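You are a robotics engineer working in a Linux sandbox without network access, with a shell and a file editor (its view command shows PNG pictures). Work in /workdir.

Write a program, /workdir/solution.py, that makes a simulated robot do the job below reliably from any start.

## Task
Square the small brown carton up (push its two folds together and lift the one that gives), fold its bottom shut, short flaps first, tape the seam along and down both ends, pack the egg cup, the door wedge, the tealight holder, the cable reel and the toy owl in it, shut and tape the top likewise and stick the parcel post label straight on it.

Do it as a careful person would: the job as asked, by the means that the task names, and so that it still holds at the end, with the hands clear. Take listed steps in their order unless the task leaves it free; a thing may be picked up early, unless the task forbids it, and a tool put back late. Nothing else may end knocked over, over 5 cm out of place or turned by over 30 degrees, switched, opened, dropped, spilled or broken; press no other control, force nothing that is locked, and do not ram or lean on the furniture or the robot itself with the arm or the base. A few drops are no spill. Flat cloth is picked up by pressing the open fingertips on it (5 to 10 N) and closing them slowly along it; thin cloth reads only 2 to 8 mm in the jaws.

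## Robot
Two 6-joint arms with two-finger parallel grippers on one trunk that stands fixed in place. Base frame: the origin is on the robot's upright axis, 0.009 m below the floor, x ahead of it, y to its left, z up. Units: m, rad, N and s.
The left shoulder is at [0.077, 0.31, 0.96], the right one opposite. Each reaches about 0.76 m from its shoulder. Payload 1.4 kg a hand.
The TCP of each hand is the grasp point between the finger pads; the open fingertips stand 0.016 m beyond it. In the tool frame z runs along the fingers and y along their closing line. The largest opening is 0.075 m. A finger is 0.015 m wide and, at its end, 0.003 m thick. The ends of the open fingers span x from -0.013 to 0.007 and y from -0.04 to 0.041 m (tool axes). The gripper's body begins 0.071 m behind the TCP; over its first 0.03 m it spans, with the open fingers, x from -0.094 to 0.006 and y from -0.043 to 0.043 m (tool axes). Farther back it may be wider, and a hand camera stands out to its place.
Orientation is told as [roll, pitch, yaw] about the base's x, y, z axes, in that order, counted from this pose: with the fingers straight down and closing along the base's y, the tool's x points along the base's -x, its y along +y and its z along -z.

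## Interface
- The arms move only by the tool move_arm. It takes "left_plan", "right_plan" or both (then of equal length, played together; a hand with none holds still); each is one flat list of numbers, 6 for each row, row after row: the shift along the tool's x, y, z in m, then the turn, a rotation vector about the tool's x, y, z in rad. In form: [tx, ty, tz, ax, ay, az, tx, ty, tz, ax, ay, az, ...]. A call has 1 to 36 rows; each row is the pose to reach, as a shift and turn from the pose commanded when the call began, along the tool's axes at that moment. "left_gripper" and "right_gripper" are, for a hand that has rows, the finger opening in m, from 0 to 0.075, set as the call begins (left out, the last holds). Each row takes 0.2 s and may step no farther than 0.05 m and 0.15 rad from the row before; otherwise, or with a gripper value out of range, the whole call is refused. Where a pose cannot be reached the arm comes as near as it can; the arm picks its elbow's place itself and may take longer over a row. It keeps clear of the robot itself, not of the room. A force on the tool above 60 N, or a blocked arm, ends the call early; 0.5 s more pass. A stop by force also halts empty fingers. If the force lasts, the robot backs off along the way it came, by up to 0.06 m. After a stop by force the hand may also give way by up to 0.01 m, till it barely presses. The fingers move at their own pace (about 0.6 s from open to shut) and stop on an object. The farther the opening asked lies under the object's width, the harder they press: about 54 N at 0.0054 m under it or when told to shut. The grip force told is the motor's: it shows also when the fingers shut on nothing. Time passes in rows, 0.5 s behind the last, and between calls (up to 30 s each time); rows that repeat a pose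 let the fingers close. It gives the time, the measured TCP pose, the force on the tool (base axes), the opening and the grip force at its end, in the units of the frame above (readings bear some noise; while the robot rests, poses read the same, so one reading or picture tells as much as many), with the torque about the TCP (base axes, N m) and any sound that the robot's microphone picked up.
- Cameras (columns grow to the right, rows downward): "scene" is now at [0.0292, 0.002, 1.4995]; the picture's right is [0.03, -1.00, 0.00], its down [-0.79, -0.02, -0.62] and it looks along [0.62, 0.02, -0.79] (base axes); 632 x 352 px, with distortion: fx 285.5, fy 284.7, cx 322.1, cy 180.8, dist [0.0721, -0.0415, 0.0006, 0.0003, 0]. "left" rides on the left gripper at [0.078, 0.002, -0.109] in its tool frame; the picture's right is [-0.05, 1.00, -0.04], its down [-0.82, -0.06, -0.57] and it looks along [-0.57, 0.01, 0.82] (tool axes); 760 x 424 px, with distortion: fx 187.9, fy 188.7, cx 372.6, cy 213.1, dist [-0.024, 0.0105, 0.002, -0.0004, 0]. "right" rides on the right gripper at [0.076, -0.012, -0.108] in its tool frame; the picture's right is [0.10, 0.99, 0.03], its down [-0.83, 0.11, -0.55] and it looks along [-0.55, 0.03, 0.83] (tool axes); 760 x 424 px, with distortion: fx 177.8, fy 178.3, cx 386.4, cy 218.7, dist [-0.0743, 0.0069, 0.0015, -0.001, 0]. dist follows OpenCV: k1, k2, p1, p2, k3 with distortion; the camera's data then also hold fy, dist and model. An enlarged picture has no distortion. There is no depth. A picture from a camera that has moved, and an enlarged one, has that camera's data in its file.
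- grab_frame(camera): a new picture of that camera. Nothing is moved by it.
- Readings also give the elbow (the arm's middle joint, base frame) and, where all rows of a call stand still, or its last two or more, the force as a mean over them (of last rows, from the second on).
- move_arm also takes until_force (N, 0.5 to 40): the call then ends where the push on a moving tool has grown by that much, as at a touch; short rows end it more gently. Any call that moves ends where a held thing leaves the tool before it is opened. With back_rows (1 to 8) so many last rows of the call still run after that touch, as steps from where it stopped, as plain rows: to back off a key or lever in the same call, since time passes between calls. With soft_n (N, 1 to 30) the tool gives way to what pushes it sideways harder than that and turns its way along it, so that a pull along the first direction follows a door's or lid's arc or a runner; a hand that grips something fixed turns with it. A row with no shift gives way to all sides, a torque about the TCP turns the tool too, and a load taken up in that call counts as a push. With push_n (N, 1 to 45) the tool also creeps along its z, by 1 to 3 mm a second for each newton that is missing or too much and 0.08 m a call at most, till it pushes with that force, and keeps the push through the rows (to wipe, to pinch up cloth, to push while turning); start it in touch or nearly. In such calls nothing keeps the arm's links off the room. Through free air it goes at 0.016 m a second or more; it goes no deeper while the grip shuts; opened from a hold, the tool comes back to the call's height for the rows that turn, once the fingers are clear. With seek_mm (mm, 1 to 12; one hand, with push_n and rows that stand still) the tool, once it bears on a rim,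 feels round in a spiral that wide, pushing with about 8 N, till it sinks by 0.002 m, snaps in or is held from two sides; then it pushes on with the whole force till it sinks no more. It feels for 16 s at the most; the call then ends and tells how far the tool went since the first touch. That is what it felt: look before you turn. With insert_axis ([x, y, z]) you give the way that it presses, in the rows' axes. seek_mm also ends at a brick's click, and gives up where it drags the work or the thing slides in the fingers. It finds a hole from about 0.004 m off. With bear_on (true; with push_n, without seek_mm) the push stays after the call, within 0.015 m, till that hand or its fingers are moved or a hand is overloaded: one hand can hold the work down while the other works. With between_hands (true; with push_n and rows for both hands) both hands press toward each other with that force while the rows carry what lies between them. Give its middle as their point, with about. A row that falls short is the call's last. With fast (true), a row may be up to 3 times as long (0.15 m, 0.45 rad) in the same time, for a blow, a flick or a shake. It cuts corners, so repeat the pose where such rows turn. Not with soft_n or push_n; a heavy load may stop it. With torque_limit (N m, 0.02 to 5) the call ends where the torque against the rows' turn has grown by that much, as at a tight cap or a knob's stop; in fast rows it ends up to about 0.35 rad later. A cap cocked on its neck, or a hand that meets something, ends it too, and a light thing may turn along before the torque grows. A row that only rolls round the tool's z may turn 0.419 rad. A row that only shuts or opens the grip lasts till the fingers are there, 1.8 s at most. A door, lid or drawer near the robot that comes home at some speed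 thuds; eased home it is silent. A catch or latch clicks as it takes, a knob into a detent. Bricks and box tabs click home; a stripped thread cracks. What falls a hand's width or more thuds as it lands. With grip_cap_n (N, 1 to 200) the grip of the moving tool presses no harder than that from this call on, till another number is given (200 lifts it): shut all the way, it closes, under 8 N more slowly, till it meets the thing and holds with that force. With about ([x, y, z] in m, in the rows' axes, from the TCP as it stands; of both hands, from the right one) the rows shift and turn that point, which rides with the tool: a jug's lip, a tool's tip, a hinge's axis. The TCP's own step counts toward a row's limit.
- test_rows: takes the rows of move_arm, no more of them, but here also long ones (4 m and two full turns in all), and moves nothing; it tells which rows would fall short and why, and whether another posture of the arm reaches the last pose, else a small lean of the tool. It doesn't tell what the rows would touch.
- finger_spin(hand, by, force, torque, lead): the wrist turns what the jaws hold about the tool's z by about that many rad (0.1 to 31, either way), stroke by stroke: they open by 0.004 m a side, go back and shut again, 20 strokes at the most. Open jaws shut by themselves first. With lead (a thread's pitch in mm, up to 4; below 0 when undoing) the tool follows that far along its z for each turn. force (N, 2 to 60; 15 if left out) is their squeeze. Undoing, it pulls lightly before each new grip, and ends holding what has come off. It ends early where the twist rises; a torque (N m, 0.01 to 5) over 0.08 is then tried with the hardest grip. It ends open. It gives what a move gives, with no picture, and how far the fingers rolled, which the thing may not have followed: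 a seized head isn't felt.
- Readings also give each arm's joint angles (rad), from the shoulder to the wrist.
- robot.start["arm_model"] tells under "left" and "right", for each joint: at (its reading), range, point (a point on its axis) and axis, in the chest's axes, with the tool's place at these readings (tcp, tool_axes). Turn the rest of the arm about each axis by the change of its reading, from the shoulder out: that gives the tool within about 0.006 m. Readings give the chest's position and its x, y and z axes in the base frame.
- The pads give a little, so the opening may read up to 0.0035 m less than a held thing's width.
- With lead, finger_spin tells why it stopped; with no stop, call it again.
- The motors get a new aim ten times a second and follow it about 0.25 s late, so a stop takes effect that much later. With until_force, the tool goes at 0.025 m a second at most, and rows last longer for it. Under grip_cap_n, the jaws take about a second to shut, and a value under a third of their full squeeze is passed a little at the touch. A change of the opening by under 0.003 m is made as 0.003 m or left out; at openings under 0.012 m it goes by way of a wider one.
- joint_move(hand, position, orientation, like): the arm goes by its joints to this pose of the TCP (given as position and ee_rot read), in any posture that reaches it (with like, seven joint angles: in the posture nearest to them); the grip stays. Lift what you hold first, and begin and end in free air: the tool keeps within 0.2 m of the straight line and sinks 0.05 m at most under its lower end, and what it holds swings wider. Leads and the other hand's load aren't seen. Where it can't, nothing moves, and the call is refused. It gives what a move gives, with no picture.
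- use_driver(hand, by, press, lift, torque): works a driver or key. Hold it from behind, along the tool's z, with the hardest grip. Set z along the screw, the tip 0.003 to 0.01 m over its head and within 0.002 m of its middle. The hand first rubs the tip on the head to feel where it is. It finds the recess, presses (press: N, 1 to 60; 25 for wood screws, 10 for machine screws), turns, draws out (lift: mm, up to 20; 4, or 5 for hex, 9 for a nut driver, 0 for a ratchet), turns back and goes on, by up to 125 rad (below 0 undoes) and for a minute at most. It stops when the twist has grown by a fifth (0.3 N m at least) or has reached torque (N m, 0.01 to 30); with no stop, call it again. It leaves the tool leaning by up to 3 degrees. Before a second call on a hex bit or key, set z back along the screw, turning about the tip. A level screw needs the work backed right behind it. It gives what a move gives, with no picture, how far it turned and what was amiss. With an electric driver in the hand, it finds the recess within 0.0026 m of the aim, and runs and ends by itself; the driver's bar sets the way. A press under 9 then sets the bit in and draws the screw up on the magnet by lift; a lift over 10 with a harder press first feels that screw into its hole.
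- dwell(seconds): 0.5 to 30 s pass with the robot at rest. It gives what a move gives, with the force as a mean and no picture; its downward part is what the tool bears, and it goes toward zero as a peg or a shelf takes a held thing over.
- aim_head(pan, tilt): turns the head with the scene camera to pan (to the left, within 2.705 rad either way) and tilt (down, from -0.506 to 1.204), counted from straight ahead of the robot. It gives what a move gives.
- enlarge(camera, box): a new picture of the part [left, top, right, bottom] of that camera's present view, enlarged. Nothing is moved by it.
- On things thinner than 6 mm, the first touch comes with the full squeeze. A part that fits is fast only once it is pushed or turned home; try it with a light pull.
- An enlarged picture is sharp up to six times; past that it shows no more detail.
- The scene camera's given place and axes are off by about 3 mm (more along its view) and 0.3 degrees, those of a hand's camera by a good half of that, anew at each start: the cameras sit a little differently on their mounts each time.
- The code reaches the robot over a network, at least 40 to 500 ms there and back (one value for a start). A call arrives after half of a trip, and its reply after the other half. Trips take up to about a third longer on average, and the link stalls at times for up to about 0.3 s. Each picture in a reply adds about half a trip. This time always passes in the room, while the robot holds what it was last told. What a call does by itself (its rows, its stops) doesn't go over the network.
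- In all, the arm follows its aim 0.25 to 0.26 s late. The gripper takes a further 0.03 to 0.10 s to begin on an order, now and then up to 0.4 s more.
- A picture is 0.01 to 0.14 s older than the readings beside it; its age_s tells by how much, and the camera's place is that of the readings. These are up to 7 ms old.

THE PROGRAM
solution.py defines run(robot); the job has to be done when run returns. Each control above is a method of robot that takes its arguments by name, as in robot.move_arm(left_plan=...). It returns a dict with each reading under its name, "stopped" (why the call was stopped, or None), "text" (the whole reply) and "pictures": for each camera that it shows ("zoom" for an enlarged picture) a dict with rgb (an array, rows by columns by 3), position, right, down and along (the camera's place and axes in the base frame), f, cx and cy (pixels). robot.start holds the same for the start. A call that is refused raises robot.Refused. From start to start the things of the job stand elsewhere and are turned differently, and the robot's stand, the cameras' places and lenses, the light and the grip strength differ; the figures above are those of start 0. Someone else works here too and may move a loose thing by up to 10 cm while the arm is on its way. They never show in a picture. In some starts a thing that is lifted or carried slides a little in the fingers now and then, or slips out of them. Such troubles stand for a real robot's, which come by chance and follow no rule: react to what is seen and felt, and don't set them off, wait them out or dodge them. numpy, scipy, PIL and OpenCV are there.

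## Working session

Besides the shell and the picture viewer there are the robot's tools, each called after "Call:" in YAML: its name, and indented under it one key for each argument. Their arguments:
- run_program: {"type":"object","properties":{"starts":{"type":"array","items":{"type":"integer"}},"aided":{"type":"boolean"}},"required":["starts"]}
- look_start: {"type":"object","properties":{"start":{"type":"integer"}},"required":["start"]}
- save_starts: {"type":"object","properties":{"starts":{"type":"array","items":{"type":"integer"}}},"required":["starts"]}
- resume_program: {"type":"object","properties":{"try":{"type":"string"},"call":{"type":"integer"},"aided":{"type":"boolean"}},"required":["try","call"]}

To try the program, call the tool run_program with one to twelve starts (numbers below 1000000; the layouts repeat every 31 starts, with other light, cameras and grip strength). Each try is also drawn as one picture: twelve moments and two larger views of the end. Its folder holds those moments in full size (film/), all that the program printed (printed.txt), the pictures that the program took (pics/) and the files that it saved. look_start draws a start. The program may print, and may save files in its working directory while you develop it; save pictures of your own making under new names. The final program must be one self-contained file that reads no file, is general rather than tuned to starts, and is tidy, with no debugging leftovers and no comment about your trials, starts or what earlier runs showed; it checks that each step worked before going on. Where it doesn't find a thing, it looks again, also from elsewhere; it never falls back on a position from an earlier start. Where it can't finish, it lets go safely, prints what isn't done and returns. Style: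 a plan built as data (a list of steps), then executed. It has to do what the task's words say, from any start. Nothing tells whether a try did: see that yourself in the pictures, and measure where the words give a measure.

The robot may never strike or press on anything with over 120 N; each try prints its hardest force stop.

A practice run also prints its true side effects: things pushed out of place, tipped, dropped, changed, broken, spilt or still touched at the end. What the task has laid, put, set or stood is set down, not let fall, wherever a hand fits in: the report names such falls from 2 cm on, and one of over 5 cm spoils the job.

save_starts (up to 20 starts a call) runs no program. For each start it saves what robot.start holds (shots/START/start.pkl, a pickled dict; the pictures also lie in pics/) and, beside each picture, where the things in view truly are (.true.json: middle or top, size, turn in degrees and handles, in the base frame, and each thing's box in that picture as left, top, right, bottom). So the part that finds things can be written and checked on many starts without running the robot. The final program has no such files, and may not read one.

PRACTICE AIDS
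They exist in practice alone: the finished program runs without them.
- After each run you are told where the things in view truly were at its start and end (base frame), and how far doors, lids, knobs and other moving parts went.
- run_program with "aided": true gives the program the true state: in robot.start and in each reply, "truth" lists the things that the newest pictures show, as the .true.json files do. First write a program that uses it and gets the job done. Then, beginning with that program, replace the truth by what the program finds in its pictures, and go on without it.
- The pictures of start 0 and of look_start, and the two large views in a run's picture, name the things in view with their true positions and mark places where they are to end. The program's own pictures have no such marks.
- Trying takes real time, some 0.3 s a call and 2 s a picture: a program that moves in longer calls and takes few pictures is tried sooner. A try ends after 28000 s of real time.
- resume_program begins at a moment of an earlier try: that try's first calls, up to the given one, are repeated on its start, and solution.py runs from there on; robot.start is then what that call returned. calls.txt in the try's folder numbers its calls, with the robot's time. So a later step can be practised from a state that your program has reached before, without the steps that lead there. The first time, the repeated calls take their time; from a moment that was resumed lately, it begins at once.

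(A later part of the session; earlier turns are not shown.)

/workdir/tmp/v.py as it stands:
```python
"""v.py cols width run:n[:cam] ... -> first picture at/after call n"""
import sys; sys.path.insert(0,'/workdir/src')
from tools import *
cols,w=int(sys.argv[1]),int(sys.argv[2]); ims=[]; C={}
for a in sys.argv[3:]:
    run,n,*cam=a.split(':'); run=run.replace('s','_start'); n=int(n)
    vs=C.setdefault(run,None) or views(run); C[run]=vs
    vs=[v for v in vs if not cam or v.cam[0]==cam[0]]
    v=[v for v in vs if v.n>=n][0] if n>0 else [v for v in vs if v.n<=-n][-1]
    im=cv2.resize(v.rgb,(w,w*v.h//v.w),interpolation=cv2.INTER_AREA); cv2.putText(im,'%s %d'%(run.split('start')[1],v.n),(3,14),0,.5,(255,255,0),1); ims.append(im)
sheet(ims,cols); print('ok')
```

```bash
cd /workdir && ./lg 072_start1023 190 | grep -av '^>>' | grep -a -A200 'fold the short top flaps attempt 0' | head -50; cat src/fold.py
```

```text
===== fold the short top flaps attempt 0 call 589 t 1744.7 cpu 61
steer 0.6 l 0,0,0 r 0,1,1
carton [0.464 -0.279 0.8 ] yaw -95.9 corner 88.3 [90 90 90 90 -2 0 -1 -2] share 0.73 cover 0.87 off [0 0 0]
carton [0.464 -0.279 0.8 ] yaw -95.9 corner 88.3 [90 90 90 90 -2 0 -1 -2] share 0.74 cover 0.87 off [0 0 0]
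carton [0.470 -0.174 0.8 ] yaw -94.9 corner 88.4 [90 90 90 90 -2 0 0 -1] share 0.85 cover 0.86 off [-5 0 0]
carton [0.470 -0.174 0.8 ] yaw -94.9 corner 88.2 [90 90 90 90 -1 0 0 -1] share 0.83 cover 0.86 off [-5 0 0]
 true [77 -4 0] 85.0 90
choose lead right [0.04, -10.0, 1.0] 0.96
carton [0.470 -0.173 0.8 ] yaw -94.7 corner 86.9 [90 90 90 90 -2 0 0 -1] share 0.81 cover 0.75 off [0 1 0]
carton [0.429 -0.172 0.8 ] yaw -84.6 corner 95.8 [90 90 90 90 -2 0 0 -1] share 0.77 cover 0.88 off [-41 3 0]
XXXXX the carton has been moved call 601
carton [0.470 -0.174 0.8 ] yaw -94.9 corner 88.5 [90 90 90 90 -2 0 0 -1] share 0.80 cover 0.86 off [41 -2 0]
carton [0.470 -0.174 0.8 ] yaw -94.9 corner 88.6 [90 90 90 90 -2 0 0 -1] share 0.83 cover 0.86 off [41 -2 0]
 true [77 -3 0] 85.0 90
===== fold the short top flaps attempt 1 call 605 t 1791.2 cpu 63
choose lead right [0.04, -10.0, 1.0] 1.06
carton [0.470 -0.173 0.8 ] yaw -94.8 corner 86.8 [90 90 90 90 -2 0 0 -1] share 0.83 cover 0.75 off [0 1 0]
carton [0.429 -0.172 0.8 ] yaw -84.4 corner 95.8 [90 90 90 90 -2 0 0 -1] share 0.81 cover 0.87 off [-41 2 0]
XXXXX the carton has been moved call 607
carton [0.470 -0.174 0.8 ] yaw -94.9 corner 88.3 [90 90 90 90 -2 0 0 -1] share 0.87 cover 0.85 off [41 -2 0]
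carton [0.470 -0.174 0.8 ] yaw -94.9 corner 88.3 [90 90 90 90 -2 0 0 -1] share 0.85 cover 0.86 off [41 -2 0]
 true [77 -3 0] 85.0 90
===== fold the short top flaps attempt 2 call 611 t 1803.3 cpu 64
choose lead right [0.04, -10.0, 1.0] 1.15
carton [0.470 -0.173 0.8 ] yaw -94.7 corner 87.2 [90 90 90 90 -2 0 0 -1] share 0.82 cover 0.76 off [0 1 0]
carton [0.429 -0.172 0.8 ] yaw -84.5 corner 95.9 [90 90 90 90 -2 0 0 -1] share 0.78 cover 0.88 off [-41 2 0]
XXXXX the carton has been moved call 613
carton [0.470 -0.174 0.8 ] yaw -94.9 corner 88.4 [90 90 90 90 -2 0 0 -1] share 0.83 cover 0.86 off [41 -2 0]
carton [0.470 -0.174 0.8 ] yaw -94.9 corner 88.3 [90 90 90 90 -2 0 0 -1] share 0.83 cover 0.85 off [41 -2 0]
 true [77 -3 0] 85.0 90
===== fold the short top flaps attempt 3 call 617 t 1815.4 cpu 65
choose lead right [0.02, -20.0, 1.0] 1.16
carton [0.470 -0.173 0.8 ] yaw -94.7 corner 86.9 [90 90 90 90 -2 0 0 -1] share 0.76 cover 0.77 off [0 1 0]
carton [0.429 -0.172 0.8 ] yaw -84.4 corner 95.7 [90 90 90 90 -2 0 0 -1] share 0.73 cover 0.88 off [-41 2 0]
XXXXX the carton has been moved call 619
carton [0.470 -0.174 0.8 ] yaw -94.9 corner 88.4 [90 90 90 90 -2 0 0 -1] share 0.84 cover 0.85 off [41 -2 0]
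carton [0.470 -0.174 0.8 ] yaw -94.9 corner 88.3 [90 90 90 90 -2 0 0 -1] share 0.87 cover 0.85 off [41 -2 0]
 true [77 -3 0] 85.0 90
===== fold the short top flaps attempt 3 call 623 t 1829.5 cpu 66
choose lead right [0.04, -10.0, 1.0] 1.22
carton [0.470 -0.173 0.8 ] yaw -94.7 corner 87.1 [90 90 90 90 -6 0 0 -1] share 0.82 cover 0.76 off [0 1 0]
carton [0.429 -0.172 0.8 ] yaw -84.5 corner 95.8 [90 90 90 90 -2 0 0 -1] share 0.83 cover 0.88 off [-41 2 0]
XXXXX the carton has been moved call 625
carton [0.470 -0.174 0.8 ] yaw -94.9 corner 88.3 [90 90 90 90 -2 0 0 -1] share 0.88 cover 0.85 off [41 -2 0]
carton [0.470 -0.174 0.8 ] yaw -94.9 corner 88.3 [90 90 90 90 -2 0 0 -1] share 0.86 cover 0.85 off [41 -2 0]
 true [77 -3 0] 85.0 90
===== fold the short top flaps attempt 3 call 629 t 1841.5 cpu 67
choose lead right [0.04, -10.0, 1.0] 1.45
carton [0.470 -0.173 0.8 ] yaw -94.7 corner 87.1 [90 90 90 90 -2 0 0 -1] share 0.82 cover 0.76 off [0 1 0]
carton [0.429 -0.172 0.8 ] yaw -84.5 corner 95.9 [90 90 90 90 -2 0 0 -1] share 0.80 cover 0.88 off [-41 2 0]
from square import *  # LOCAL

# ---------------------------------------------------------------- folding the flaps

SHORT_PINCHES = {(offset, slant, side): abs(slant) / 100 + 2 * abs(offset) for offset in (-0.02, 0, 0.02, 0.04) for slant, side in PINCHES}
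LONG_PINCHES = {(offset, -side * slant, side): slant / 100 + 2 * offset for offset in (0.08, 0.088) for slant in (72, 80, 88) for side in (1, -1)}


def part_way(way, place):
    k = min(int(place), len(way) - 2)
    return way[k].toward(way[k + 1], place - k)


def bend(bench, ways, leaders):
    """Plays the touches only as fast as the leading fingertips get on, keeping those on their arcs."""
    rig, last = bench.rig, len(ways['left']) - 1
    places = np.linspace(0, last, 10 * last + 1)
    arcs = {h: np.array([part_way(ways[h], place).at(TIP) for place in places]) for h in leaders}
    done, gain, slack, offsets = 0.0, 1.0, 0.006, {h: np.zeros(3) for h in ways}
    for _ in range(4 * last):
        goal, reached, left_over = min(done + 1.1, last), [], []
        rig.move({h: Aim(part_way(way, goal).moved(offsets[h]), np.clip(gain * part_way(way, min(done + 0.8, last)).force, -24, 24))
                  for h, way in ways.items()}, step=0.01, turn=0.09, rest=1)
        for h in leaders:
            misses = arcs[h] - rig.pose(h).at(TIP)
            k = norm(misses).argmin()
            require(norm(misses[k]) < 0.026, 'a fingertip has slipped off its flap')
            offsets[h] = np.clip(offsets[h] + 0.8 * misses[k], -0.02, 0.02)
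            reached.append(places[k])
            left_over.append(norm(arcs[h][-1] - arcs[h][k]))
            state(bench, '%.1f %.1f gain %.2f %s' % (goal, places[k], gain, np.round(misses[k] * 1000)))  # DEV
        slack += 0.0012 * (goal == last)
        if goal == last and max(left_over) < slack:
            return
        if min(reached) < goal - 0.3:
            gain = min(1.5, 1.1 * gain)
        done = min(reached)
    raise Failed('a flap does not give')


def lift_off(bench):
    """Takes both hands up and away from the carton and looks at it."""
    rig = bench.rig
    rig.move({h: [eased(rig.aim[h]), rig.aim[h].moved(0.07 * UP)] for h in HANDS}, step=0.015)
    rig.park()
    return bench.find_carton()


def folding(carton, side, force, along=0.0):
    """Touches that fold a flap level (the far one by its edge), those that back the opposite wall, and the scenes."""
    outward, pushes, backs, scenes = -carton.wall(side).R[:, 1], [], [], []
    for angle, share in zip(np.linspace(carton.flaps[1, side] / DEG, 90, 7), (0.15, 0.8, 1, 1, 1, 1, 1.3)):
        bent, slope = carton.folded({side: angle}), (max(angle, 42) if side == FAR else angle) * DEG
        point = bent.on_flap(side, 0, Carton.FLAP, along)[0] + np.interp(angle, (30, 60), (0.013, 0.019 if side == FAR else 0.014)) * leaning(outward, slope)
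        pushes.append(Touch(point, share * force * leaning(outward, slope - 90 * DEG), side == FAR and angle < 50))
        backs.append(Touch(*carton.on_wall(side ^ 1, 0.3 + share * force * math.cos(slope), 0.035, -along / 3)))
        scenes.append(bent.panels())
    return pushes, backs, scenes


def on_board(board, offset, slant, side, rise):
    """A pinch on an upper flap, so far from its middle, slanted along it and with the camera to this side; or the pose this high over it."""
    return board.pose * Pose([side * offset, 0, 0.022 + rise], axes(leaning(AHEAD, slant * DEG), side * AHEAD))


def crease(bench, flap, peak, force, pinches):
    """Pinches an upright flap and rolls it in to this peak, bearing down; a push would shear, slide or tip the carton."""
    carton, index, first, rest = bench.carton, 3 * flap + 2, bench.carton.flaps[1, flap] / DEG, peak / 2
    if first > 15:
        return
    stages = [(first, 0.05, 0), (first, 0, 0), (first + 2, 0, force), (rest, 0, force), (peak, 0, force), (rest, 0, 0), (rest, 0, 0), (rest, 0.055, 0)]
    boards = [carton.folded({flap: angle}).panels()[index] for angle, _, _ in stages]

    def poses(*pinch):
        return [Aim(on_board(board, *pinch, rise), -down * UP) for board, (_, rise, down) in zip(boards, stages)]

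    others = [box for k, box in enumerate(carton.panels()) if k != index]
    lead_by_flap(bench, pinches, poses, carton.folded({flap: rest - 3}), [others] * len(stages))
    require(bench.carton.flaps[1, flap] > 15 * DEG, 'a flap has not creased')


def straighten(bench):
    """Twists the right end by its flap, with the near wall backed, till the carton is square; else the short flaps jam between the long ones."""
    rig = bench.rig
    for extra in (4, 7, 10):
        carton = bench.carton
        skew, boards = carton.corner - 90 * DEG, carton.panels()
        if skew < 3 * DEG or carton.flaps[1, RIGHT_END] > 50 * DEG:
            return
        board, (point, push) = boards.pop(3 * RIGHT_END + 2), carton.on_wall(NEAR, 1.2, 0.02, -0.085)

        def poses(*pinch):
            above, start = (on_board(board, *pinch, rise) for rise in (0.05, 0))
            end, away = (pose.turned(UP, skew + extra * DEG, carton.wall(RIGHT_END).p) for pose in (start, above))
            return [above, start, Aim(end, -push), end, away]

        way = poses(*choose(rig, 'right', SHORT_PINCHES, poses, 0.003, [boards] * 5, ('carton', 'arm'))[0])
        rig.travel('right', way[0], 0.05)
        take_hold(bench, steer(rig, {'left': [Touch(point, push / 4)]}, [boards]))
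        lead(rig, 'right', way, 0.05, 25)
        bench.find_carton()
        state(bench, 'straightened')  # DEV


def fold_short_flaps(bench, peak, seconds):
    """Card springs back, so both short flaps are bent well past level, to this peak, and held there."""
    rig = bench.rig
    set_carton(bench, bench.spot)
    for side in (LEFT_END, RIGHT_END):
        crease(bench, side, 55, 4, SHORT_PINCHES)
    straighten(bench)
    carton = bench.carton

    def bent(angle):
        return carton.folded({LEFT_END: angle, RIGHT_END: angle})

    cartons = [bent(angle) for angle in np.linspace(min(carton.flaps[1, :2].min() / DEG, 60), peak, 7)]
    ways = steer(rig, {hand: [Touch(*c.on_flap(side, min(4, 1 + 1.5 * k))) for k, c in enumerate(cartons)]
                       for side, hand in enumerate(HANDS)}, [c.panels() for c in cartons])
    take_hold(bench, ways)
    bench.expect(bent(90), carton)
    bend(bench, ways, HANDS)
    rig.wait(seconds)
    state(bench, 'held')  # DEV
    rig.move({h: [eased(aim, 0.004) for aim in ways[h][:1:-1]] for h in HANDS}, step=0.012)
    require(lift_off(bench).flaps[1, :2].min() > 70 * DEG, 'the short flaps have sprung back')


def fold_long_flaps(bench, peak, seconds):
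    """The right hand draws the far flap in and pins it while the left one folds the near flap."""
    if bench.attempt and bench.carton.flaps[1, 2:].max() < 15 * DEG:
        fold_short_flaps(bench, peak + 4 * bench.attempt, seconds)
    set_carton(bench, bench.spot, ACROSS, 0.035)
    crease(bench, NEAR, 66, 9, LONG_PINCHES)
    rig, carton = bench.rig, bench.carton
    drawn, backed, before = folding(carton, FAR, 6.3, -0.03)
    pushed, backs, after = folding(carton.folded({FAR: 90}), NEAR, 5.5, -0.01)
    pinned = [Touch(drawn[-1].point, 0.5 * back.force - 22 * UP) for back in backs]
    left, right = steer(rig, {'left': backed + pushed, 'right': drawn + pinned}, before + after).values()
    take_hold(bench, {'left': left, 'right': right})
    bench.expect(carton.folded({FAR: 52}), carton.folded({FAR: 25}), carton)
    bend(bench, {'left': left[:7], 'right': right[:7]}, ['right'])
    rig.move({'left': [eased(left[6], 0.025), eased(left[7], 0.025)], 'right': right[7]}, step=0.012)
    rig.true_up('left')
    bench.expect(carton.folded({FAR: 52, NEAR: 52}), carton.folded({FAR: 52, NEAR: 25}), *bench.shapes)
    bend(bench, {'left': left[7:], 'right': right[7:]}, ['left'])
    rig.wait(30)
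    require(lift_off(bench).flaps[1, 2:].min() > 40 * DEG, 'the long flaps have sprung back')
```

```bash
cd /workdir && sed -n 1,184p src/find.py; python3 tmp/v.py 2 900 072s1023:-601:s 072s1023:-604:s
```

```text
from see import *  # LOCAL

# ---------------------------------------------------------------- finding things in pictures

# A colour: its hue, how far from that it may be (degrees), and its least saturation.
CARD, TAPE, YELLOW, DEEP_YELLOW = (38, 27, 0.16), (36, 20, 0.5), (48, 17, 0.52), (48, 17, 0.65)
GREEN, BLUE, PURPLE, PINK, ANY_COLOUR = (132, 25, 0.25), (215, 24, 0.3), (278, 28, 0.2), (337, 27, 0.12), (0, 181, 0.2)


def shades(view, level):
    """Hue, saturation and brightness, with the table taken for grey."""
    if not hasattr(view, 'shades'):
        rgb, grey = cv2.GaussianBlur(view.rgb.astype(np.float32), (0, 0), 0.7), table_colour(view, level)
        view.shades = cv2.cvtColor(np.minimum(rgb / grey, 255 / grey.max()).astype(np.float32), cv2.COLOR_RGB2HSV)
    return view.shades


def coloured(view, level, colour):
    hue, saturation, brightness = np.moveaxis(shades(view, level), -1, 0)
    return (np.abs(wrap(hue - colour[0], 360)) < colour[1]) & (saturation > colour[2]) & (saturation * brightness > 0.18)


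def white(view, level):
    _, saturation, brightness = np.moveaxis(shades(view, level), -1, 0)
    return (saturation < 0.15) & (brightness > min(1.6, 0.35 + 0.65 * np.percentile(brightness, 99.5)))


def opened(mask, size, operation=cv2.MORPH_OPEN):
    disc = cv2.getStructuringElement(cv2.MORPH_ELLIPSE, (int(size) | 1,) * 2)
    return cv2.morphologyEx(mask.astype(np.uint8), operation, disc)


def bridged(mask, size):
    return opened(mask, size, cv2.MORPH_CLOSE)


def millimetre(view, level):
    """About how many pixels a millimetre on the table takes up."""
    return view.K[0, 0] / (view.pose.p[2] - level) / 1200


class Patch:
    """A connected part of a mask: the pixels of its hull, and its place and area if it lies at this height."""

    def __init__(self, view, contour, height):
        self.pixels = cv2.convexHull(contour)[:, 0].astype(float)
        self.points = view.on_level(self.pixels, height)
        middle, self.size, angle = cv2.minAreaRect(self.points[:, :2].astype(np.float32))
        self.pose = Pose([*middle, height], rot(UP, (angle + 90 * (self.size[1] > self.size[0])) * DEG))
        self.area = cv2.contourArea(view.on_level(contour[:, 0], height)[:, :2].astype(np.float32))


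def outlines(mask):
    return cv2.findContours(mask.astype(np.uint8), cv2.RETR_EXTERNAL, cv2.CHAIN_APPROX_SIMPLE)[0]


def patches(view, mask, height, least, most=1.0):
    found = [Patch(view, c, height) for c in outlines(mask) if cv2.contourArea(c) > 25 and (view.rays(c[:, 0])[:, 2] < -0.1).all()]
    return [patch for patch in found if least < patch.area < most]


def fit_hulls(view, seen, model, spreads):
    """Varies model(x), which gives points for each patch, till their hulls match; gives x and the misfit in m."""
    ways = np.array([heading(a)[:2] for a in np.arange(32) * math.pi / 16])
    reaches = [(patch.pixels @ ways.T).max(0) for patch in seen]
    x = np.zeros(len(spreads))
    for _ in range(2):
        parts = model(x * spreads)
        outermost = np.vstack([part[(view.project(part) @ ways.T).argmax(0)] for part in parts])
        visible = view.shows(outermost) & ~hidden(view, outermost)
        scale = np.mean(view.pose.local(outermost)[:, 2]) / view.K[0, 0]

        def misses(x):
            gaps = np.concatenate([(view.project(part) @ ways.T).max(0) - r for part, r in zip(model(x * spreads), reaches)])
            return scale * np.where(visible, gaps, np.minimum(gaps, 0))

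        x = least_squares(lambda x: np.r_[misses(x) / 0.0015, x], x, loss='soft_l1').x
    return x * spreads, np.abs(misses(x)).mean() + 0.01 * (visible.mean() < 0.4)


def ring(radius, z, count=24):
    return np.array([radius * heading(a) + z * UP for a in np.arange(count) * 2 * math.pi / count])


def level_pose(x, y, z, yaw):
    return Pose([x, y, z], rot(UP, yaw))


def trace(view, image, points):
    """A picture's values at these points, and zero where it doesn't show them."""
    return sample(image, view.project(points)) * view.shows(points)


def see_table(view, level):
    """The table's near right corner, with x across the table; its wooden edging is warmer than its top."""
    warm = cv2.GaussianBlur(shades(view, level)[..., 1] * coloured(view, level, (34, 35, 0)), (0, 0), 0.7)

    def edging(points, inward):
        return np.clip(trace(view, warm, points - 0.004 * inward) - trace(view, warm, points + 0.012 * inward), -0.05, 0.1).mean(-1) \
            - np.minimum(trace(view, warm, points + 0.03 * inward), 0.1).mean(-1) / 2

    fronts = [level_pose(x, -0.2, level, yaw) for x in np.arange(0.12, 0.5, 0.003) for yaw in np.arange(-25, 25, 0.4) * DEG]
    places, turns = np.array([f.p for f in fronts])[:, None], np.array([f.R for f in fronts])[:, None]
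    front = fronts[edging(places + turns[..., 1] * np.linspace(-0.5, 0.7, 80)[:, None], turns[..., 0]).argmax()]
    rights = np.arange(-0.9, -0.4, 0.002)
    scores = edging(front.at([[(x, y, 0) for x in np.linspace(0.02, 0.7, 60)] for y in rights]), front.R[:, 1])
    return front * Pose(rights[scores.argmax()] * LEFT)


def silhouette(view, boxes, shrink):
    mask = np.zeros((view.h // shrink, view.w // shrink), np.float32)
    for box in boxes:
        corners = np.clip(16 * (view.project(box.corners()) + 0.5) / shrink - 8, -1e5, 1e5).astype(np.int32)
        cv2.fillConvexPoly(mask, cv2.convexHull(corners), 1.0, shift=4)
    return mask


def uncovered(view, level, shrink):
    """A small picture of where the arms leave the view free."""
    pixels = (np.indices((view.w // shrink, view.h // shrink)).T + 0.5) * shrink
    return ~hidden(view, view.on_level(pixels.reshape(-1, 2), level)).reshape(pixels.shape[:2])


def card_votes(view, level, others, shrink):
    """A small picture: 1 on cardboard, -1 on the table and 0 where the arms, these boxes or bright things are."""
    size = (view.w // shrink, view.h // shrink)
    votes = np.where(coloured(view, level, CARD), 1, (coloured(view, level, ANY_COLOUR) | white(view, level)) - 1)
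    votes = cv2.resize(votes[:size[1] * shrink].astype(np.float32), size, interpolation=cv2.INTER_AREA)
    return votes * uncovered(view, level, shrink) * (1 - silhouette(view, others, shrink))


def search_carton(view, level, votes, shrink, carton, turns):
    """Slides the carton's silhouette over the picture at each turn; gives the carton that covers most cardboard."""
    found, rim = [], len(votes) // 2
    for turn in turns:
        pose = carton.pose.turned(UP, turn * DEG)
        for _ in range(2):
            scores = cv2.matchTemplate(np.pad(votes, rim, constant_values=-0.2), silhouette(view, carton.at(pose).panels(), shrink), cv2.TM_CCORR)
            _, score, _, shift = cv2.minMaxLoc(scores)
            pose = Pose(view.on_level(view.project(pose.p) + shrink * (vec(*shift) - rim), pose.p[2]), pose.R)
        found.append((score * (1 - abs(turn) / 3000), turn, pose))
    return carton.at(max(found)[2])


def fit_carton(view, level, carton):
    """The carton near this one that fits the picture best, and the share of its silhouette that fits."""
    def model(x):
        rise = abs(carton.pose.R[2, 1]) * Carton.WIDTH / 2 * (math.sin(carton.corner + x[5]) - math.sin(carton.corner))
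        pose = Pose(carton.pose.p + vec(*x[:2], rise), rotv(x[2:5]) @ carton.pose.R)
        return Carton(pose, carton.corner + x[5], carton.flaps + x[6:].reshape(2, 4))

    loose = np.r_[1.5, np.abs(carton.flaps.ravel() - 90 * DEG) > 0.1] * (carton.corner > 5 * DEG)
    x, share = fit_outline([view], level, lambda x: model(x).panels(), np.r_[.02, .02, .01, .01, .15, 0.1 * loose + 0.001],
                           (0.07, 0.04, 0.02, 0.01, 0.005))
    return model(x), share


def see_carton(view, level, others, shapes):
    """The carton in whichever of these shapes fits best; the first is tried where it is before all are sought."""
    votes = card_votes(view, level, others, 4)

    def fitted(shape):
        carton, share = fit_carton(view, level, shape)
        inside = silhouette(view, carton.panels(), 4)
        around = cv2.dilate(inside, np.ones((15, 15))) - inside
        wrong = (inside * (votes < -0.6)).sum() + (around * opened(votes > 0.6, 5)).sum()
        cover = 1 - wrong / max(1, (inside * (votes != 0)).sum())
        log('carton', carton.pose.p, 'yaw %.1f corner %.1f' % (bearing(carton.pose.R[:, 0]) / DEG, carton.corner / DEG), np.round(carton.flaps / DEG).ravel(), 'share %.2f cover %.2f' % (share, cover), 'off', np.round((carton.pose.p - shapes[0].pose.p) * 1000))  # DEV
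        return min(share / 0.35, (cover + 0.15 * share - 0.76) / 0.2), carton

    best = fitted(shapes[0])
    if best[0] < 1.25:
        sought = [fitted(search_carton(view, level, votes, 4, shape, range(-90, 90, 10))) for shape in shapes]
        best = max([best] + sought, key=lambda fit: fit[0])
    return best[1] if best[0] > 1 else None


def flat_carton(x, y, level, yaw):
    along = heading(yaw)
    return Carton(Pose([x, y, level + 0.0061], np.column_stack([along, -UP, np.cross(UP, along)])))


def see_level(view, carton, level):
    """The table's height, from how large the flat carton looks, and that carton."""
ok
```

View /workdir/tmp/a.png

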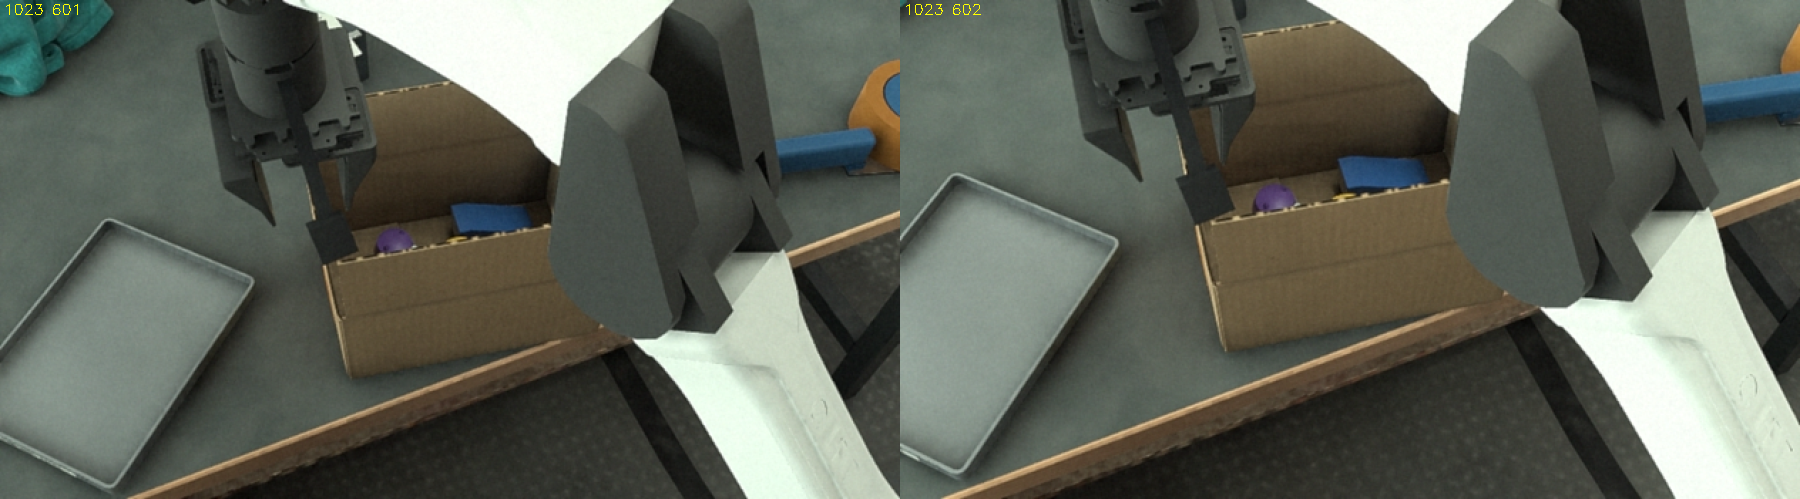

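```bash
cd /workdir && ./lg 072_start1021 210 | grep -av '^carton\|^ true' | grep -a -A400 'fold the short top flaps attempt 0' | cut -c1-200 | awk '!/^>>/ || /held/ || (c++%3==0)' | head -90; sed -n 1,143p src/touch.py | grep -n "def steer" -A75
```

```text
===== fold the short top flaps attempt 0 call 493 t 1443.3 cpu 52
steer 0.5 l 0,0,0 r 1,0,0
choose lead right [0.04, 0.0, 1.0] 0.15
choose lead right [0.04, 0.0, -1.0] 0.38
steer 3.5 l 0,0,0,0,1,2,18 r 1,0,0,0,1,2,4
>> 1.1 1.0 gain 1.00 [3 -1 0] [0.2 -1.6 -1.8] [0.1 2.7 -3.9] [0.28, -0.219, 0.783] 89.0 90
>> 2.1 2.1 gain 1.00 [0 4 1] [0.6 -2.3 -3.8] [0.2 3.6 -5.6] [0.28, -0.219, 0.783] 89.0 90
>> 3.8 3.8 gain 1.00 [1 -5 0] [0.9 -0.8 -4.3] [0.6 2.8 -7.8] [0.28, -0.219, 0.783] 89.0 90
>> 4.7 4.5 gain 1.00 [-1 1 -1] [0.4 0.8 -3.9] [0.5 1.1 -6.8] [0.28, -0.219, 0.783] 89.0 90
>> 6.0 6.0 gain 1.00 [-1 0 2] [0.3 2.4 -1.8] [-0.3 -2.1 -2.9] [0.28, -0.219, 0.783] 89.0 90
>> held [0.2 2.4 -1.7] [-0.3 -2.1 -2.6] [0.28, -0.219, 0.783] 89.0 90
===== fold the long top flaps attempt 0 call 544 t 1695.9 cpu 57
choose lead left [0.088, 72.0, -1.0] 0.90
steer 11.7 l 9,9,9,9,9,9,9,1,1,1,1,1,1,1 r 2,2,2,3,1,0,0,0,0,0,0,0,0,0
 !! left hand out of reach, approached as far as the arm can: row 2 (row 2: the arm would meet the other arm; short by 0.005 m and 0.017 rad) | right hand out of reach, approached as far as the arm ca
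XXXXX the move was stopped: out of reach call 561
>> [-0.2 0.3 0.4] [0.1 0 0 ] [0.282, -0.219, 0.783] 88.0 89
===== fold the long top flaps attempt 1 call 568 t 1766.0 cpu 62
steer 0.5 l 1,0,0 r 1,1,1
 !! right hand out of reach, approached as far as the arm can: row 18 (row 18: the arm would meet the robot's body; short by 0.005 m and 0.0 rad)
XXXXX the move was stopped: out of reach call 570
===== fold the long top flaps attempt 2 call 575 t 1791.0 cpu 64
steer 0.7 l 0,1,1 r 1,1,3
steer 20.5 l 16,14,14,15,15,16,17,2,1,1,1,2,1,2 r 5,5,5,7,2,1,0,1,1,1,2,2,3,0
>> 1.5 0.7 gain 1.10 [0 0 4] [2.7 -1.5 -1.7] [-8.4 -0.3 -2.5] [0.269, -0.196, 0.783] 79.0 89
>> 2.9 4.0 gain 1.46 [15 3 -8] [-1.4 0 1.1] [-3.5 1.7 -3 ] [0.308, -0.189, 0.784] 56.0 90
XXXXX a fingertip has slipped off its flap call 596
>> [-2.1 -1.3 -2.5] [-2.7 -0.8 -9.1] [0.333, -0.206, 0.783] 58.0 90
===== fold the long top flaps attempt 3 call 603 t 1860.6 cpu 70
steer 1.1 l 1,1,0 r 1,0,2
steer 8.9 l 6,4,4,3,4,6,3,1,1,0,2,2,1,4 r 3,2,1,1,1,1,1,1,2,2,2,0,2,1
>> 6.0 6.0 gain 1.00 [-3 1 16] [-5.1 1.7 1.8] [-0.8 -0.7 -0.2] [0.329, -0.211, 0.783] 74.0 90
>> 4.6 4.0 gain 1.00 [-22 2 -11] [-1.6 -4.5 -9.7] [-2.8 1.9 -2.8] [0.331, -0.208, 0.784] 42.0 90
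XXXXX a fingertip has slipped off its flap call 623
===== fold the long top flaps attempt 3 call 631 t 1937.7 cpu 76
steer 1.8 l 2,2,2,1 r 1,1,1,1
steer 7.1 l 5,1,2,1,2,1,5,2,2,1,4,3,2,2 r 2,5,1,2,1,0,0,2,1,1,1,2,1,1
>> 4.7 6.0 gain 1.00 [9 -3 6] [-4.8 1.4 -0.3] [-0.1 -0.1 0.4] [0.354, -0.201, 0.784] 71.0 90
XXXXX a fingertip has slipped off its flap call 650
===== fold the long top flaps attempt 3 call 657 t 2018.9 cpu 82
steer 1.1 l 1,1,1 r 1,2,1
steer 0.8 l 1,1,1 r 1,1,1
steer 0.9 l 1,1,1 r 1,1,2
steer 11.6 l 6,8,9,9,9,6,9,2,1,1,1,1,1,2 r 5,5,1,3,1,1,1,1,4,1,2,1,3,1
>> 1.1 2.0 gain 1.00 [-2 2 2] [-0.3 0 -1.2] [-2.7 -0.3 -1.5] [0.313, -0.191, 0.784] 89.0 90
>> 6.0 6.0 gain 1.00 [-2 1 6] [-2.8 -0.2 -1.5] [-1 -0.3 -5.2] [0.313, -0.19, 0.784] 89.0 90
>> 5.1 4.4 gain 1.00 [-16 -4 -7] [4.7 -11.4 -17.6] [-1 -1.1 -17.7] [0.313, -0.19, 0.784] 89.0 90
>> 5.7 4.6 gain 1.33 [-15 -2 -6] [5.9 -12.6 -21 ] [-0.7 -1 -19.5] [0.313, -0.19, 0.784] 89.0 90
>> 5.8 4.7 gain 1.50 [-14 -2 -6] [5.9 -12.6 -22.2] [-0.6 -0.9 -19.5] [0.313, -0.19, 0.783] 89.0 90
>> 5.8 4.7 gain 1.50 [-14 -2 -6] [5.9 -12.6 -22.2] [-0.6 -0.9 -19.5] [0.313, -0.19, 0.783] 89.0 90
>> 5.8 4.7 gain 1.50 [-14 -2 -6] [5.9 -12.6 -22.2] [-0.6 -0.9 -19.4] [0.313, -0.19, 0.783] 89.0 90
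>> 5.8 4.8 gain 1.50 [-14 -2 -7] [5.9 -12.5 -22.1] [-0.6 -0.9 -19.4] [0.313, -0.191, 0.783] 89.0 90
>> 5.9 4.8 gain 1.50 [-15 -3 -7] [5.5 -12.4 -22.2] [-0.5 -0.9 -19.5] [0.313, -0.191, 0.783] 89.0 90
>> 5.9 4.8 gain 1.50 [-15 -2 -7] [5.5 -12.4 -22.2] [-0.5 -0.9 -19.5] [0.314, -0.191, 0.783] 89.0 90
XXXXX a flap does not give call 712
===== fold the long top flaps attempt 3 call 719 t 2145.8 cpu 90
steer 1.0 l 1,0,1 r 1,1,1
steer 12.1 l 9,10,11,12,10,11,9,1,2,1,1,1,1,3 r 2,1,1,1,0,1,1,1,1,4,4,1,1,1
>> 3.4 6.0 gain 1.00 [7 4 0] [-1.5 -0.2 -2 ] [-0.8 -0.3 -0.4] [0.316, -0.213, 0.784] 86.0 90
XXXXX a fingertip has slipped off its flap call 736
===== fold the long top flaps attempt 3 call 743 t 2211.9 cpu 95
steer 0.8 l 1,0,1 r 0,1,1
steer 0.5 l 0,0 r 1,1
steer 7.5 l 4,6,4,3,4,6,2,2,2,1,2,3,1,1 r 2,1,1,1,1,1,1,0,2,2,2,0,2,1
>> 1.1 2.9 gain 1.00 [4 2 -3] [-1.2 -0.2 -0.9] [-1 0 -1] [0.328, -0.191, 0.784] 90.0 90
>> 1.1 0.8 gain 1.00 [-13 -13 -11] [3.4 -4.1 -8.4] [-1.6 -1.7 -11.7] [0.347, -0.203, 0.783] 96.0 90
>> 3.4 2.6 gain 1.10 [0 6 0] [2.9 -3.1 -10.7] [-0.7 -2.3 -8.2] [0.348, -0.203, 0.783] 95.0 90
>> 4.0 3.1 gain 1.46 [4 5 2] [2.5 0.3 -11 ] [-0.8 -2.3 -8.3] [0.348, -0.203, 0.783] 95.0 90
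>> 6.0 6.0 gain 1.50 [18 -2 4] [4 0.1 -12.3] [-0.1 -2.6 -8.5] [0.351, -0.203, 0.783] 94.0 90
XXXXX the long flaps have sprung back call 782
===== fold the long top flaps attempt 3 call 786 t 2340.3 cpu 103
steer 1.2 l 2,1,0 r 2,1,1
steer 0.9 l 0,1,1 r 1,1,1
steer 12.1 l 13,12,10,12,10,11,8,4,2,1,1,1,1,1 r 1,1,1,2,0,1,1,2,1,3,1,0,0,2
>> 4.2 6.0 gain 1.00 [6 2 1] [-2.5 -0.5 -1 ] [-0.6 -0.1 -1.4] [0.316, -0.207, 0.784] 82.0 90
XXXXX a fingertip has slipped off its flap call 810
===== fold the long top flaps attempt 3 call 817 t 2426.5 cpu 110
steer 1.0 l 1,1,1 r 1,1,2
steer 11.3 l 4,6,6,6,4,3,7,3,3,2,1,2,1,2 r 1,2,1,1,0,1,1,0,1,2,1,1,1,1
>> 1.1 2.1 gain 1.00 [-2 1 1] [-1.4 -0.4 -1.2] [-2 -0.7 -1.4] [0.319, -0.209, 0.784] 85.0 90
XXXXX a fingertip has slipped off its flap call 835
>> [-1.5 -1.4 -2.9] [1.5 -2.9 -10.1] [0.33, -0.206, 0.784] 87.0 90
===== let go attempt 0 call 836 t 2481.9 cpu 115
101:def steer(rig, touches, scenes, ignore=()):
102-    """An aim for each touch of one hand or both; scenes holds the boxes that are about at each."""
103-    ignore = ('carton', *ignore) + (('arm',) if len(touches) == 2 else ())
104-    choices = {h: [t.choices(rig, h, boxes, ignore) for t, boxes in zip(touches[h], scenes)] for h in touches}
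105-    results = []
106-    for order in itertools.permutations(touches):
107-        picks, costs, others = {}, {}, None
108-        for h in order * len(order):
109-            costs[h], picks[h] = cheapest(rig, choices[h], others)
110-            others = [(c['middles'][i], c['radii']) for c, i in zip(choices[h], picks[h])]
111-        results.append((sum(costs.values()), picks))
112-    picks = min(results, key=lambda r: r[0])[1]
113-    log('steer %.1f' % min(r[0] for r in results), *[h[0] + ' ' + ','.join('%.0f' % (10 * c['cost'][i]) for c, i in zip(choices[h], picks[h])) for h in touches])  # DEV
114-    return {h: [Aim(Pose(c['p'][i], c['R'][i]), t.force) for t, c, i in zip(touches[h], choices[h], picks[h])]
115-            for h in touches}
116-
117-
118-def eased(aim, gap=0.0):
119-    """An aim without its force, drawn back by this gap."""
120-    return aim.moved(-gap * unit(aim.force))
121-
122-
123-def fingertips(point, z, x):
124-    """The pose with the ends of the fingers at this point."""
125-    return Pose(point, axes(z, x)).back(0.016)
126-
127-
128-def viewing_postures(rig, hand, points, side=UP, boxes=()):
129-    """Postures, best first, in which the hand's camera sees these points from near by and from about this side."""
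130-    arm, view, middle = rig.arm[hand], rig.camera[hand], points.mean(0)
131-    postures = rig.random.uniform([-1.3, -.5, .8, -1.3, -1.3, -1.8], [1.3, 1.1, 2.6, 1.3, 1.3, 1.8], (60000, 6))
132-    p, R = arm.chain(postures)[:2]
133-    away = p + R @ view.mount.p - middle
134-    postures = postures[(norm(away) < 0.5) & (unit(away) @ side > 0.55 + 0.4 * bool(boxes)) & ((unit(away) * R[..., 2]).sum(1) < -0.4)][:1500]
135-    rated = []
136-    for q in postures[rig.room(hand, postures) > 0.05] if len(postures) else ():
137-        view.pose, view.arms = arm.forward(q) * view.mount, rig.balls(hand, q)
138-        seen = view.shows(points, 15) & ~hidden(view, points) & (ray_depths(view.pose.p, points - view.pose.p, boxes) > 0.97)
139-        rated.append((seen.mean() - norm(view.pose.p - middle), q))
140-    if len(rated) < 6:
141-        raise Failed('the %s hand finds no place to look from' % hand)
142-    log('viewing', hand, len(rated), '%.2f' % max(r[0] for r in rated))  # DEV
143-    return np.array([q for _, q in sorted(rated, key=lambda r: -r[0])])
```

```bash
cd /workdir && sed -n 1,100p src/touch.py; grep -a -h -A3 'fold the long .* attempt 0' runs/07[02]_start*/printed.txt >/dev/null; for r in runs/070_start* runs/072_start* runs/069_start*; do b=$(basename $r); echo -n "$b: "; ./lg $b 200 | grep -a 'spots' | sed 's/.*spots//' | tr '\n' ' '; ./lg $b 200 | grep -a '^steer' | awk -F'[ ,]' 'NF>30{printf "%s ", $2}'; ./lg $b 200 | grep -ac '===== fold the long'; done
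```

```text
from find import *  # LOCAL

# ---------------------------------------------------------------- choosing how to hold the hands

TIP = vec(0, 0, 0.011)
TIP_RADIUS = 0.006
UNREACHED = 1000.0


def all_turns(spacing=14 * DEG):
    """Tool axes, evenly spread, with the fingers anywhere from straight down to level."""
    turns = []
    for tilt in np.arange(0.5, 7) * spacing:
        for yaw in np.linspace(-math.pi, math.pi, round(2 * math.pi * math.sin(tilt) / spacing), endpoint=False):
            z = leaning(heading(yaw), tilt)
            turns += [axes(z, rot(z, roll) @ -heading(yaw)) for roll in np.arange(16) * math.pi / 8]
    return np.array(turns)


TURNS = all_turns()


def shortfall(value, wanted):
    return np.maximum(1 - value / wanted, 0) ** 2


def strain(rig, hand, p, R, opening=0.0, boxes=(), ignore=()):
    """The postures for these poses, and how awkward each is: near the arm's limits, these boxes or anything else.

    The fingertips may touch the boxes. The rig's whim makes a repeated attempt choose differently."""
    q, slack = rig.arm[hand].solve(p, R)
    cost, kept = np.full(len(q), UNREACHED), slack > 0.02
    if kept.any():
        cost[kept] = 1.5 * shortfall(slack[kept], 0.3) + 2 * shortfall(rig.room(hand, q[kept], opening, ignore), 0.02)
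    if kept.any() and boxes:
        middles, radii = rig.balls(hand, q[kept], opening)
        gaps = np.min([box.distance(middles) for box in boxes], 0) - radii
        cost[kept] += shortfall(gaps[:, np.r_[2:9, 11:18]].min(1), 0.008) + 2 * shortfall(gaps[:, 18:].min(1), 0.02)
    return q, cost + rig.whim * rig.random.random(len(q))


def rate(rig, hand, options, poses, opening=0.0, scenes=None, ignore=()):
    """The options' own costs, with how ill poses(*option) suit the arm added to them."""
    costs = []
    for k, column in enumerate(zip(*(poses(*option) for option in options))):
        p, R = np.array([pose.p for pose in column]), np.array([pose.R for pose in column])
        costs.append(strain(rig, hand, p, R, opening, scenes[k] if scenes else (), ignore)[1])
    rig.costs = np.array(costs)  # DEV
    return np.max(costs, 0) + 0.3 * np.mean(costs, 0) + list(options.values())


def choose(rig, hand, options, *rating):
    """The best rated of the options, and its cost."""
    total = rate(rig, hand, options, *rating)
    log_choice(hand, list(options)[total.argmin()], total.min(), rig.costs[:, total.argmin()])  # DEV
    return list(options)[total.argmin()], total.min()


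class Touch:
    """The shut fingers push on a point: with their tips, or with a flank just behind the tips if it is on an edge.

    With a twist, they should have turned so far about their push since the touch before."""
    FLANKS = unit([[-.72, .1, -.69], [-.72, -.1, -.69], [0, .2, -1], [0, -.2, -1]])

    def __init__(self, point, force, on_edge=False, twist=0.0):
        self.point, self.force, self.on_edge, self.twist = point, force, on_edge, twist

    def choices(self, rig, hand, boxes, ignore, keep=400):
        """The best poses for it, with their postures, balls and costs."""
        p = self.point - TIP_RADIUS * unit(self.force) - TURNS @ TIP
        q, cost = strain(rig, hand, p, TURNS, 0.0, boxes, ignore)
        push = unit(self.force) @ TURNS
        cost += 5 * (push @ self.FLANKS.T).max(1) ** 2 + 0.3 * (1 + TURNS[:, 2, 2]) if self.on_edge else 0.3 * (1 - push[:, 2])
        best = np.argsort(cost)[:keep]
        if cost[best[0]] >= UNREACHED:
            raise Failed('the %s arm cannot reach there' % hand)
        middles, radii = rig.balls(hand, q[best], 0.0)
        return dict(touch=self, p=p[best], R=TURNS[best], q=q[best], cost=cost[best], middles=middles, radii=radii)


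def cheapest(rig, choices, others):
    """The cheapest smooth way through the stages' choices that stays off the other arm's balls."""
    total, steps = 0, []
    for k, choice in enumerate(choices):
        if k:
            sums = total + 2 * (((choice['q'][:, None] - choices[k - 1]['q']) * [1, .5, .5, 1, 1, .6]) ** 2).sum(-1)
            if choice['touch'].twist:
                swept = np.cross(unit(choice['touch'].force), choices[k - 1]['R'], axisb=1, axisc=1)
                sums += 6 * (np.einsum('iab,jab->ij', choice['R'], swept) / 2 - choice['touch'].twist) ** 2
            steps.append(sums.argmin(1))
            total = sums.min(1)
        total = total + choice['cost']
        if others:
            total = total + 3 * shortfall(rig.apart((choice['middles'], choice['radii']), others[k]), 0.055)
    picks = [int(total.argmin())]
    for step in steps[::-1]:
        picks.insert(0, step[picks[0]])
    return total.min(), picks


070_start16:  [0.435 -0.19 ] [0.435 -0.29 ] 2.6 2.2 2
070_start22:  [0.37 -0.19] [0.37 -0.31] 2.5 2.5 2
070_start24:  [0.37 -0.19] [0.37 -0.31] 3.2 1
070_start25:  [0.465 -0.195] [0.455 -0.315] 2.2 2.6 3.0 3
070_start28:  [0.37 -0.19] [0.37 -0.31] 2.6 2.7 2
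070_start29:  [0.36 -0.215] [0.37 -0.335] 3.3 11.2 15.3 15.2 4
070_start30:  [0.425 -0.19 ] [0.42 -0.295] 2.6 2.7 2
070_start31:  [0.475 -0.19 ] [0.475 -0.31 ] 2.4 2.1 2
070_start36:  [0.445 -0.175] [0.445 -0.28 ] 2.3 2.2 2
070_start50:  [0.465 -0.19 ] [0.455 -0.31 ] 2.2 1
070_start54:  [0.405 -0.205] [0.385 -0.325] 3.1 2.3 2
070_start58:  [0.375 -0.19 ] [0.38 -0.31] 2.9 4.6 3
072_start1012:  [0.37 -0.19] [0.37 -0.31] 2.6 2.8 2
072_start1013:  [0.375 -0.19 ] [0.37 -0.31] 3.5 3.1 2
072_start1014:  [0.37 -0.19] [0.37 -0.31] 3.5 1
072_start1015:  [0.41 -0.19] [0.385 -0.315] 2.8 2.6 2
072_start1016:  [0.37 -0.19] [0.37 -0.31] 4.5 5.7 2
072_start1017:  [0.465 -0.19 ] [0.45 -0.315] 2.3 2.1 2
072_start1018:  [0.44 -0.215] [0.42 -0.335] 2.6 1
072_start1019:  [0.385 -0.19 ] [0.39 -0.31] 2.8 3.0 2
072_start1020:  [0.37 -0.19] [0.37 -0.31] 2.7 4.4 2
072_start1021:  [0.355 -0.22 ] [0.37 -0.34] 6.4 11.7 20.5 8.9 7.1 11.6 12.1 7.5 12.1 11.3 11
072_start1022:  [0.415 -0.18 ] [0.415 -0.3 ] 2.8 2.2 2
072_start1023:  [0.475 -0.175] [0.475 -0.28 ] 2.0 1
069_start0:  [0.48 -0.19] [0.48 -0.3 ] 0
069_start10:  [0.37 -0.19] [0.37 -0.31] 0
069_start12:  [0.41 -0.19] [0.39 -0.31] 0
069_start13:  [0.37 -0.19] [0.37 -0.31] 0
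069_start22:  [0.37 -0.19] [0.37 -0.31] 0
069_start24:  [0.37 -0.19] [0.37 -0.31] 0
069_start25:  [0.465 -0.195] [0.455 -0.315] 0
069_start27:  [0.38 -0.185] [0.385 -0.305] 0
069_start28:  [0.37 -0.19] [0.37 -0.31] 0
069_start29:  [0.36 -0.215] [0.37 -0.335] 0
069_start30:  [0.425 -0.19 ] [0.42 -0.295] 0
069_start5:  [0.45 -0.165] [0.45 -0.265] 0
```

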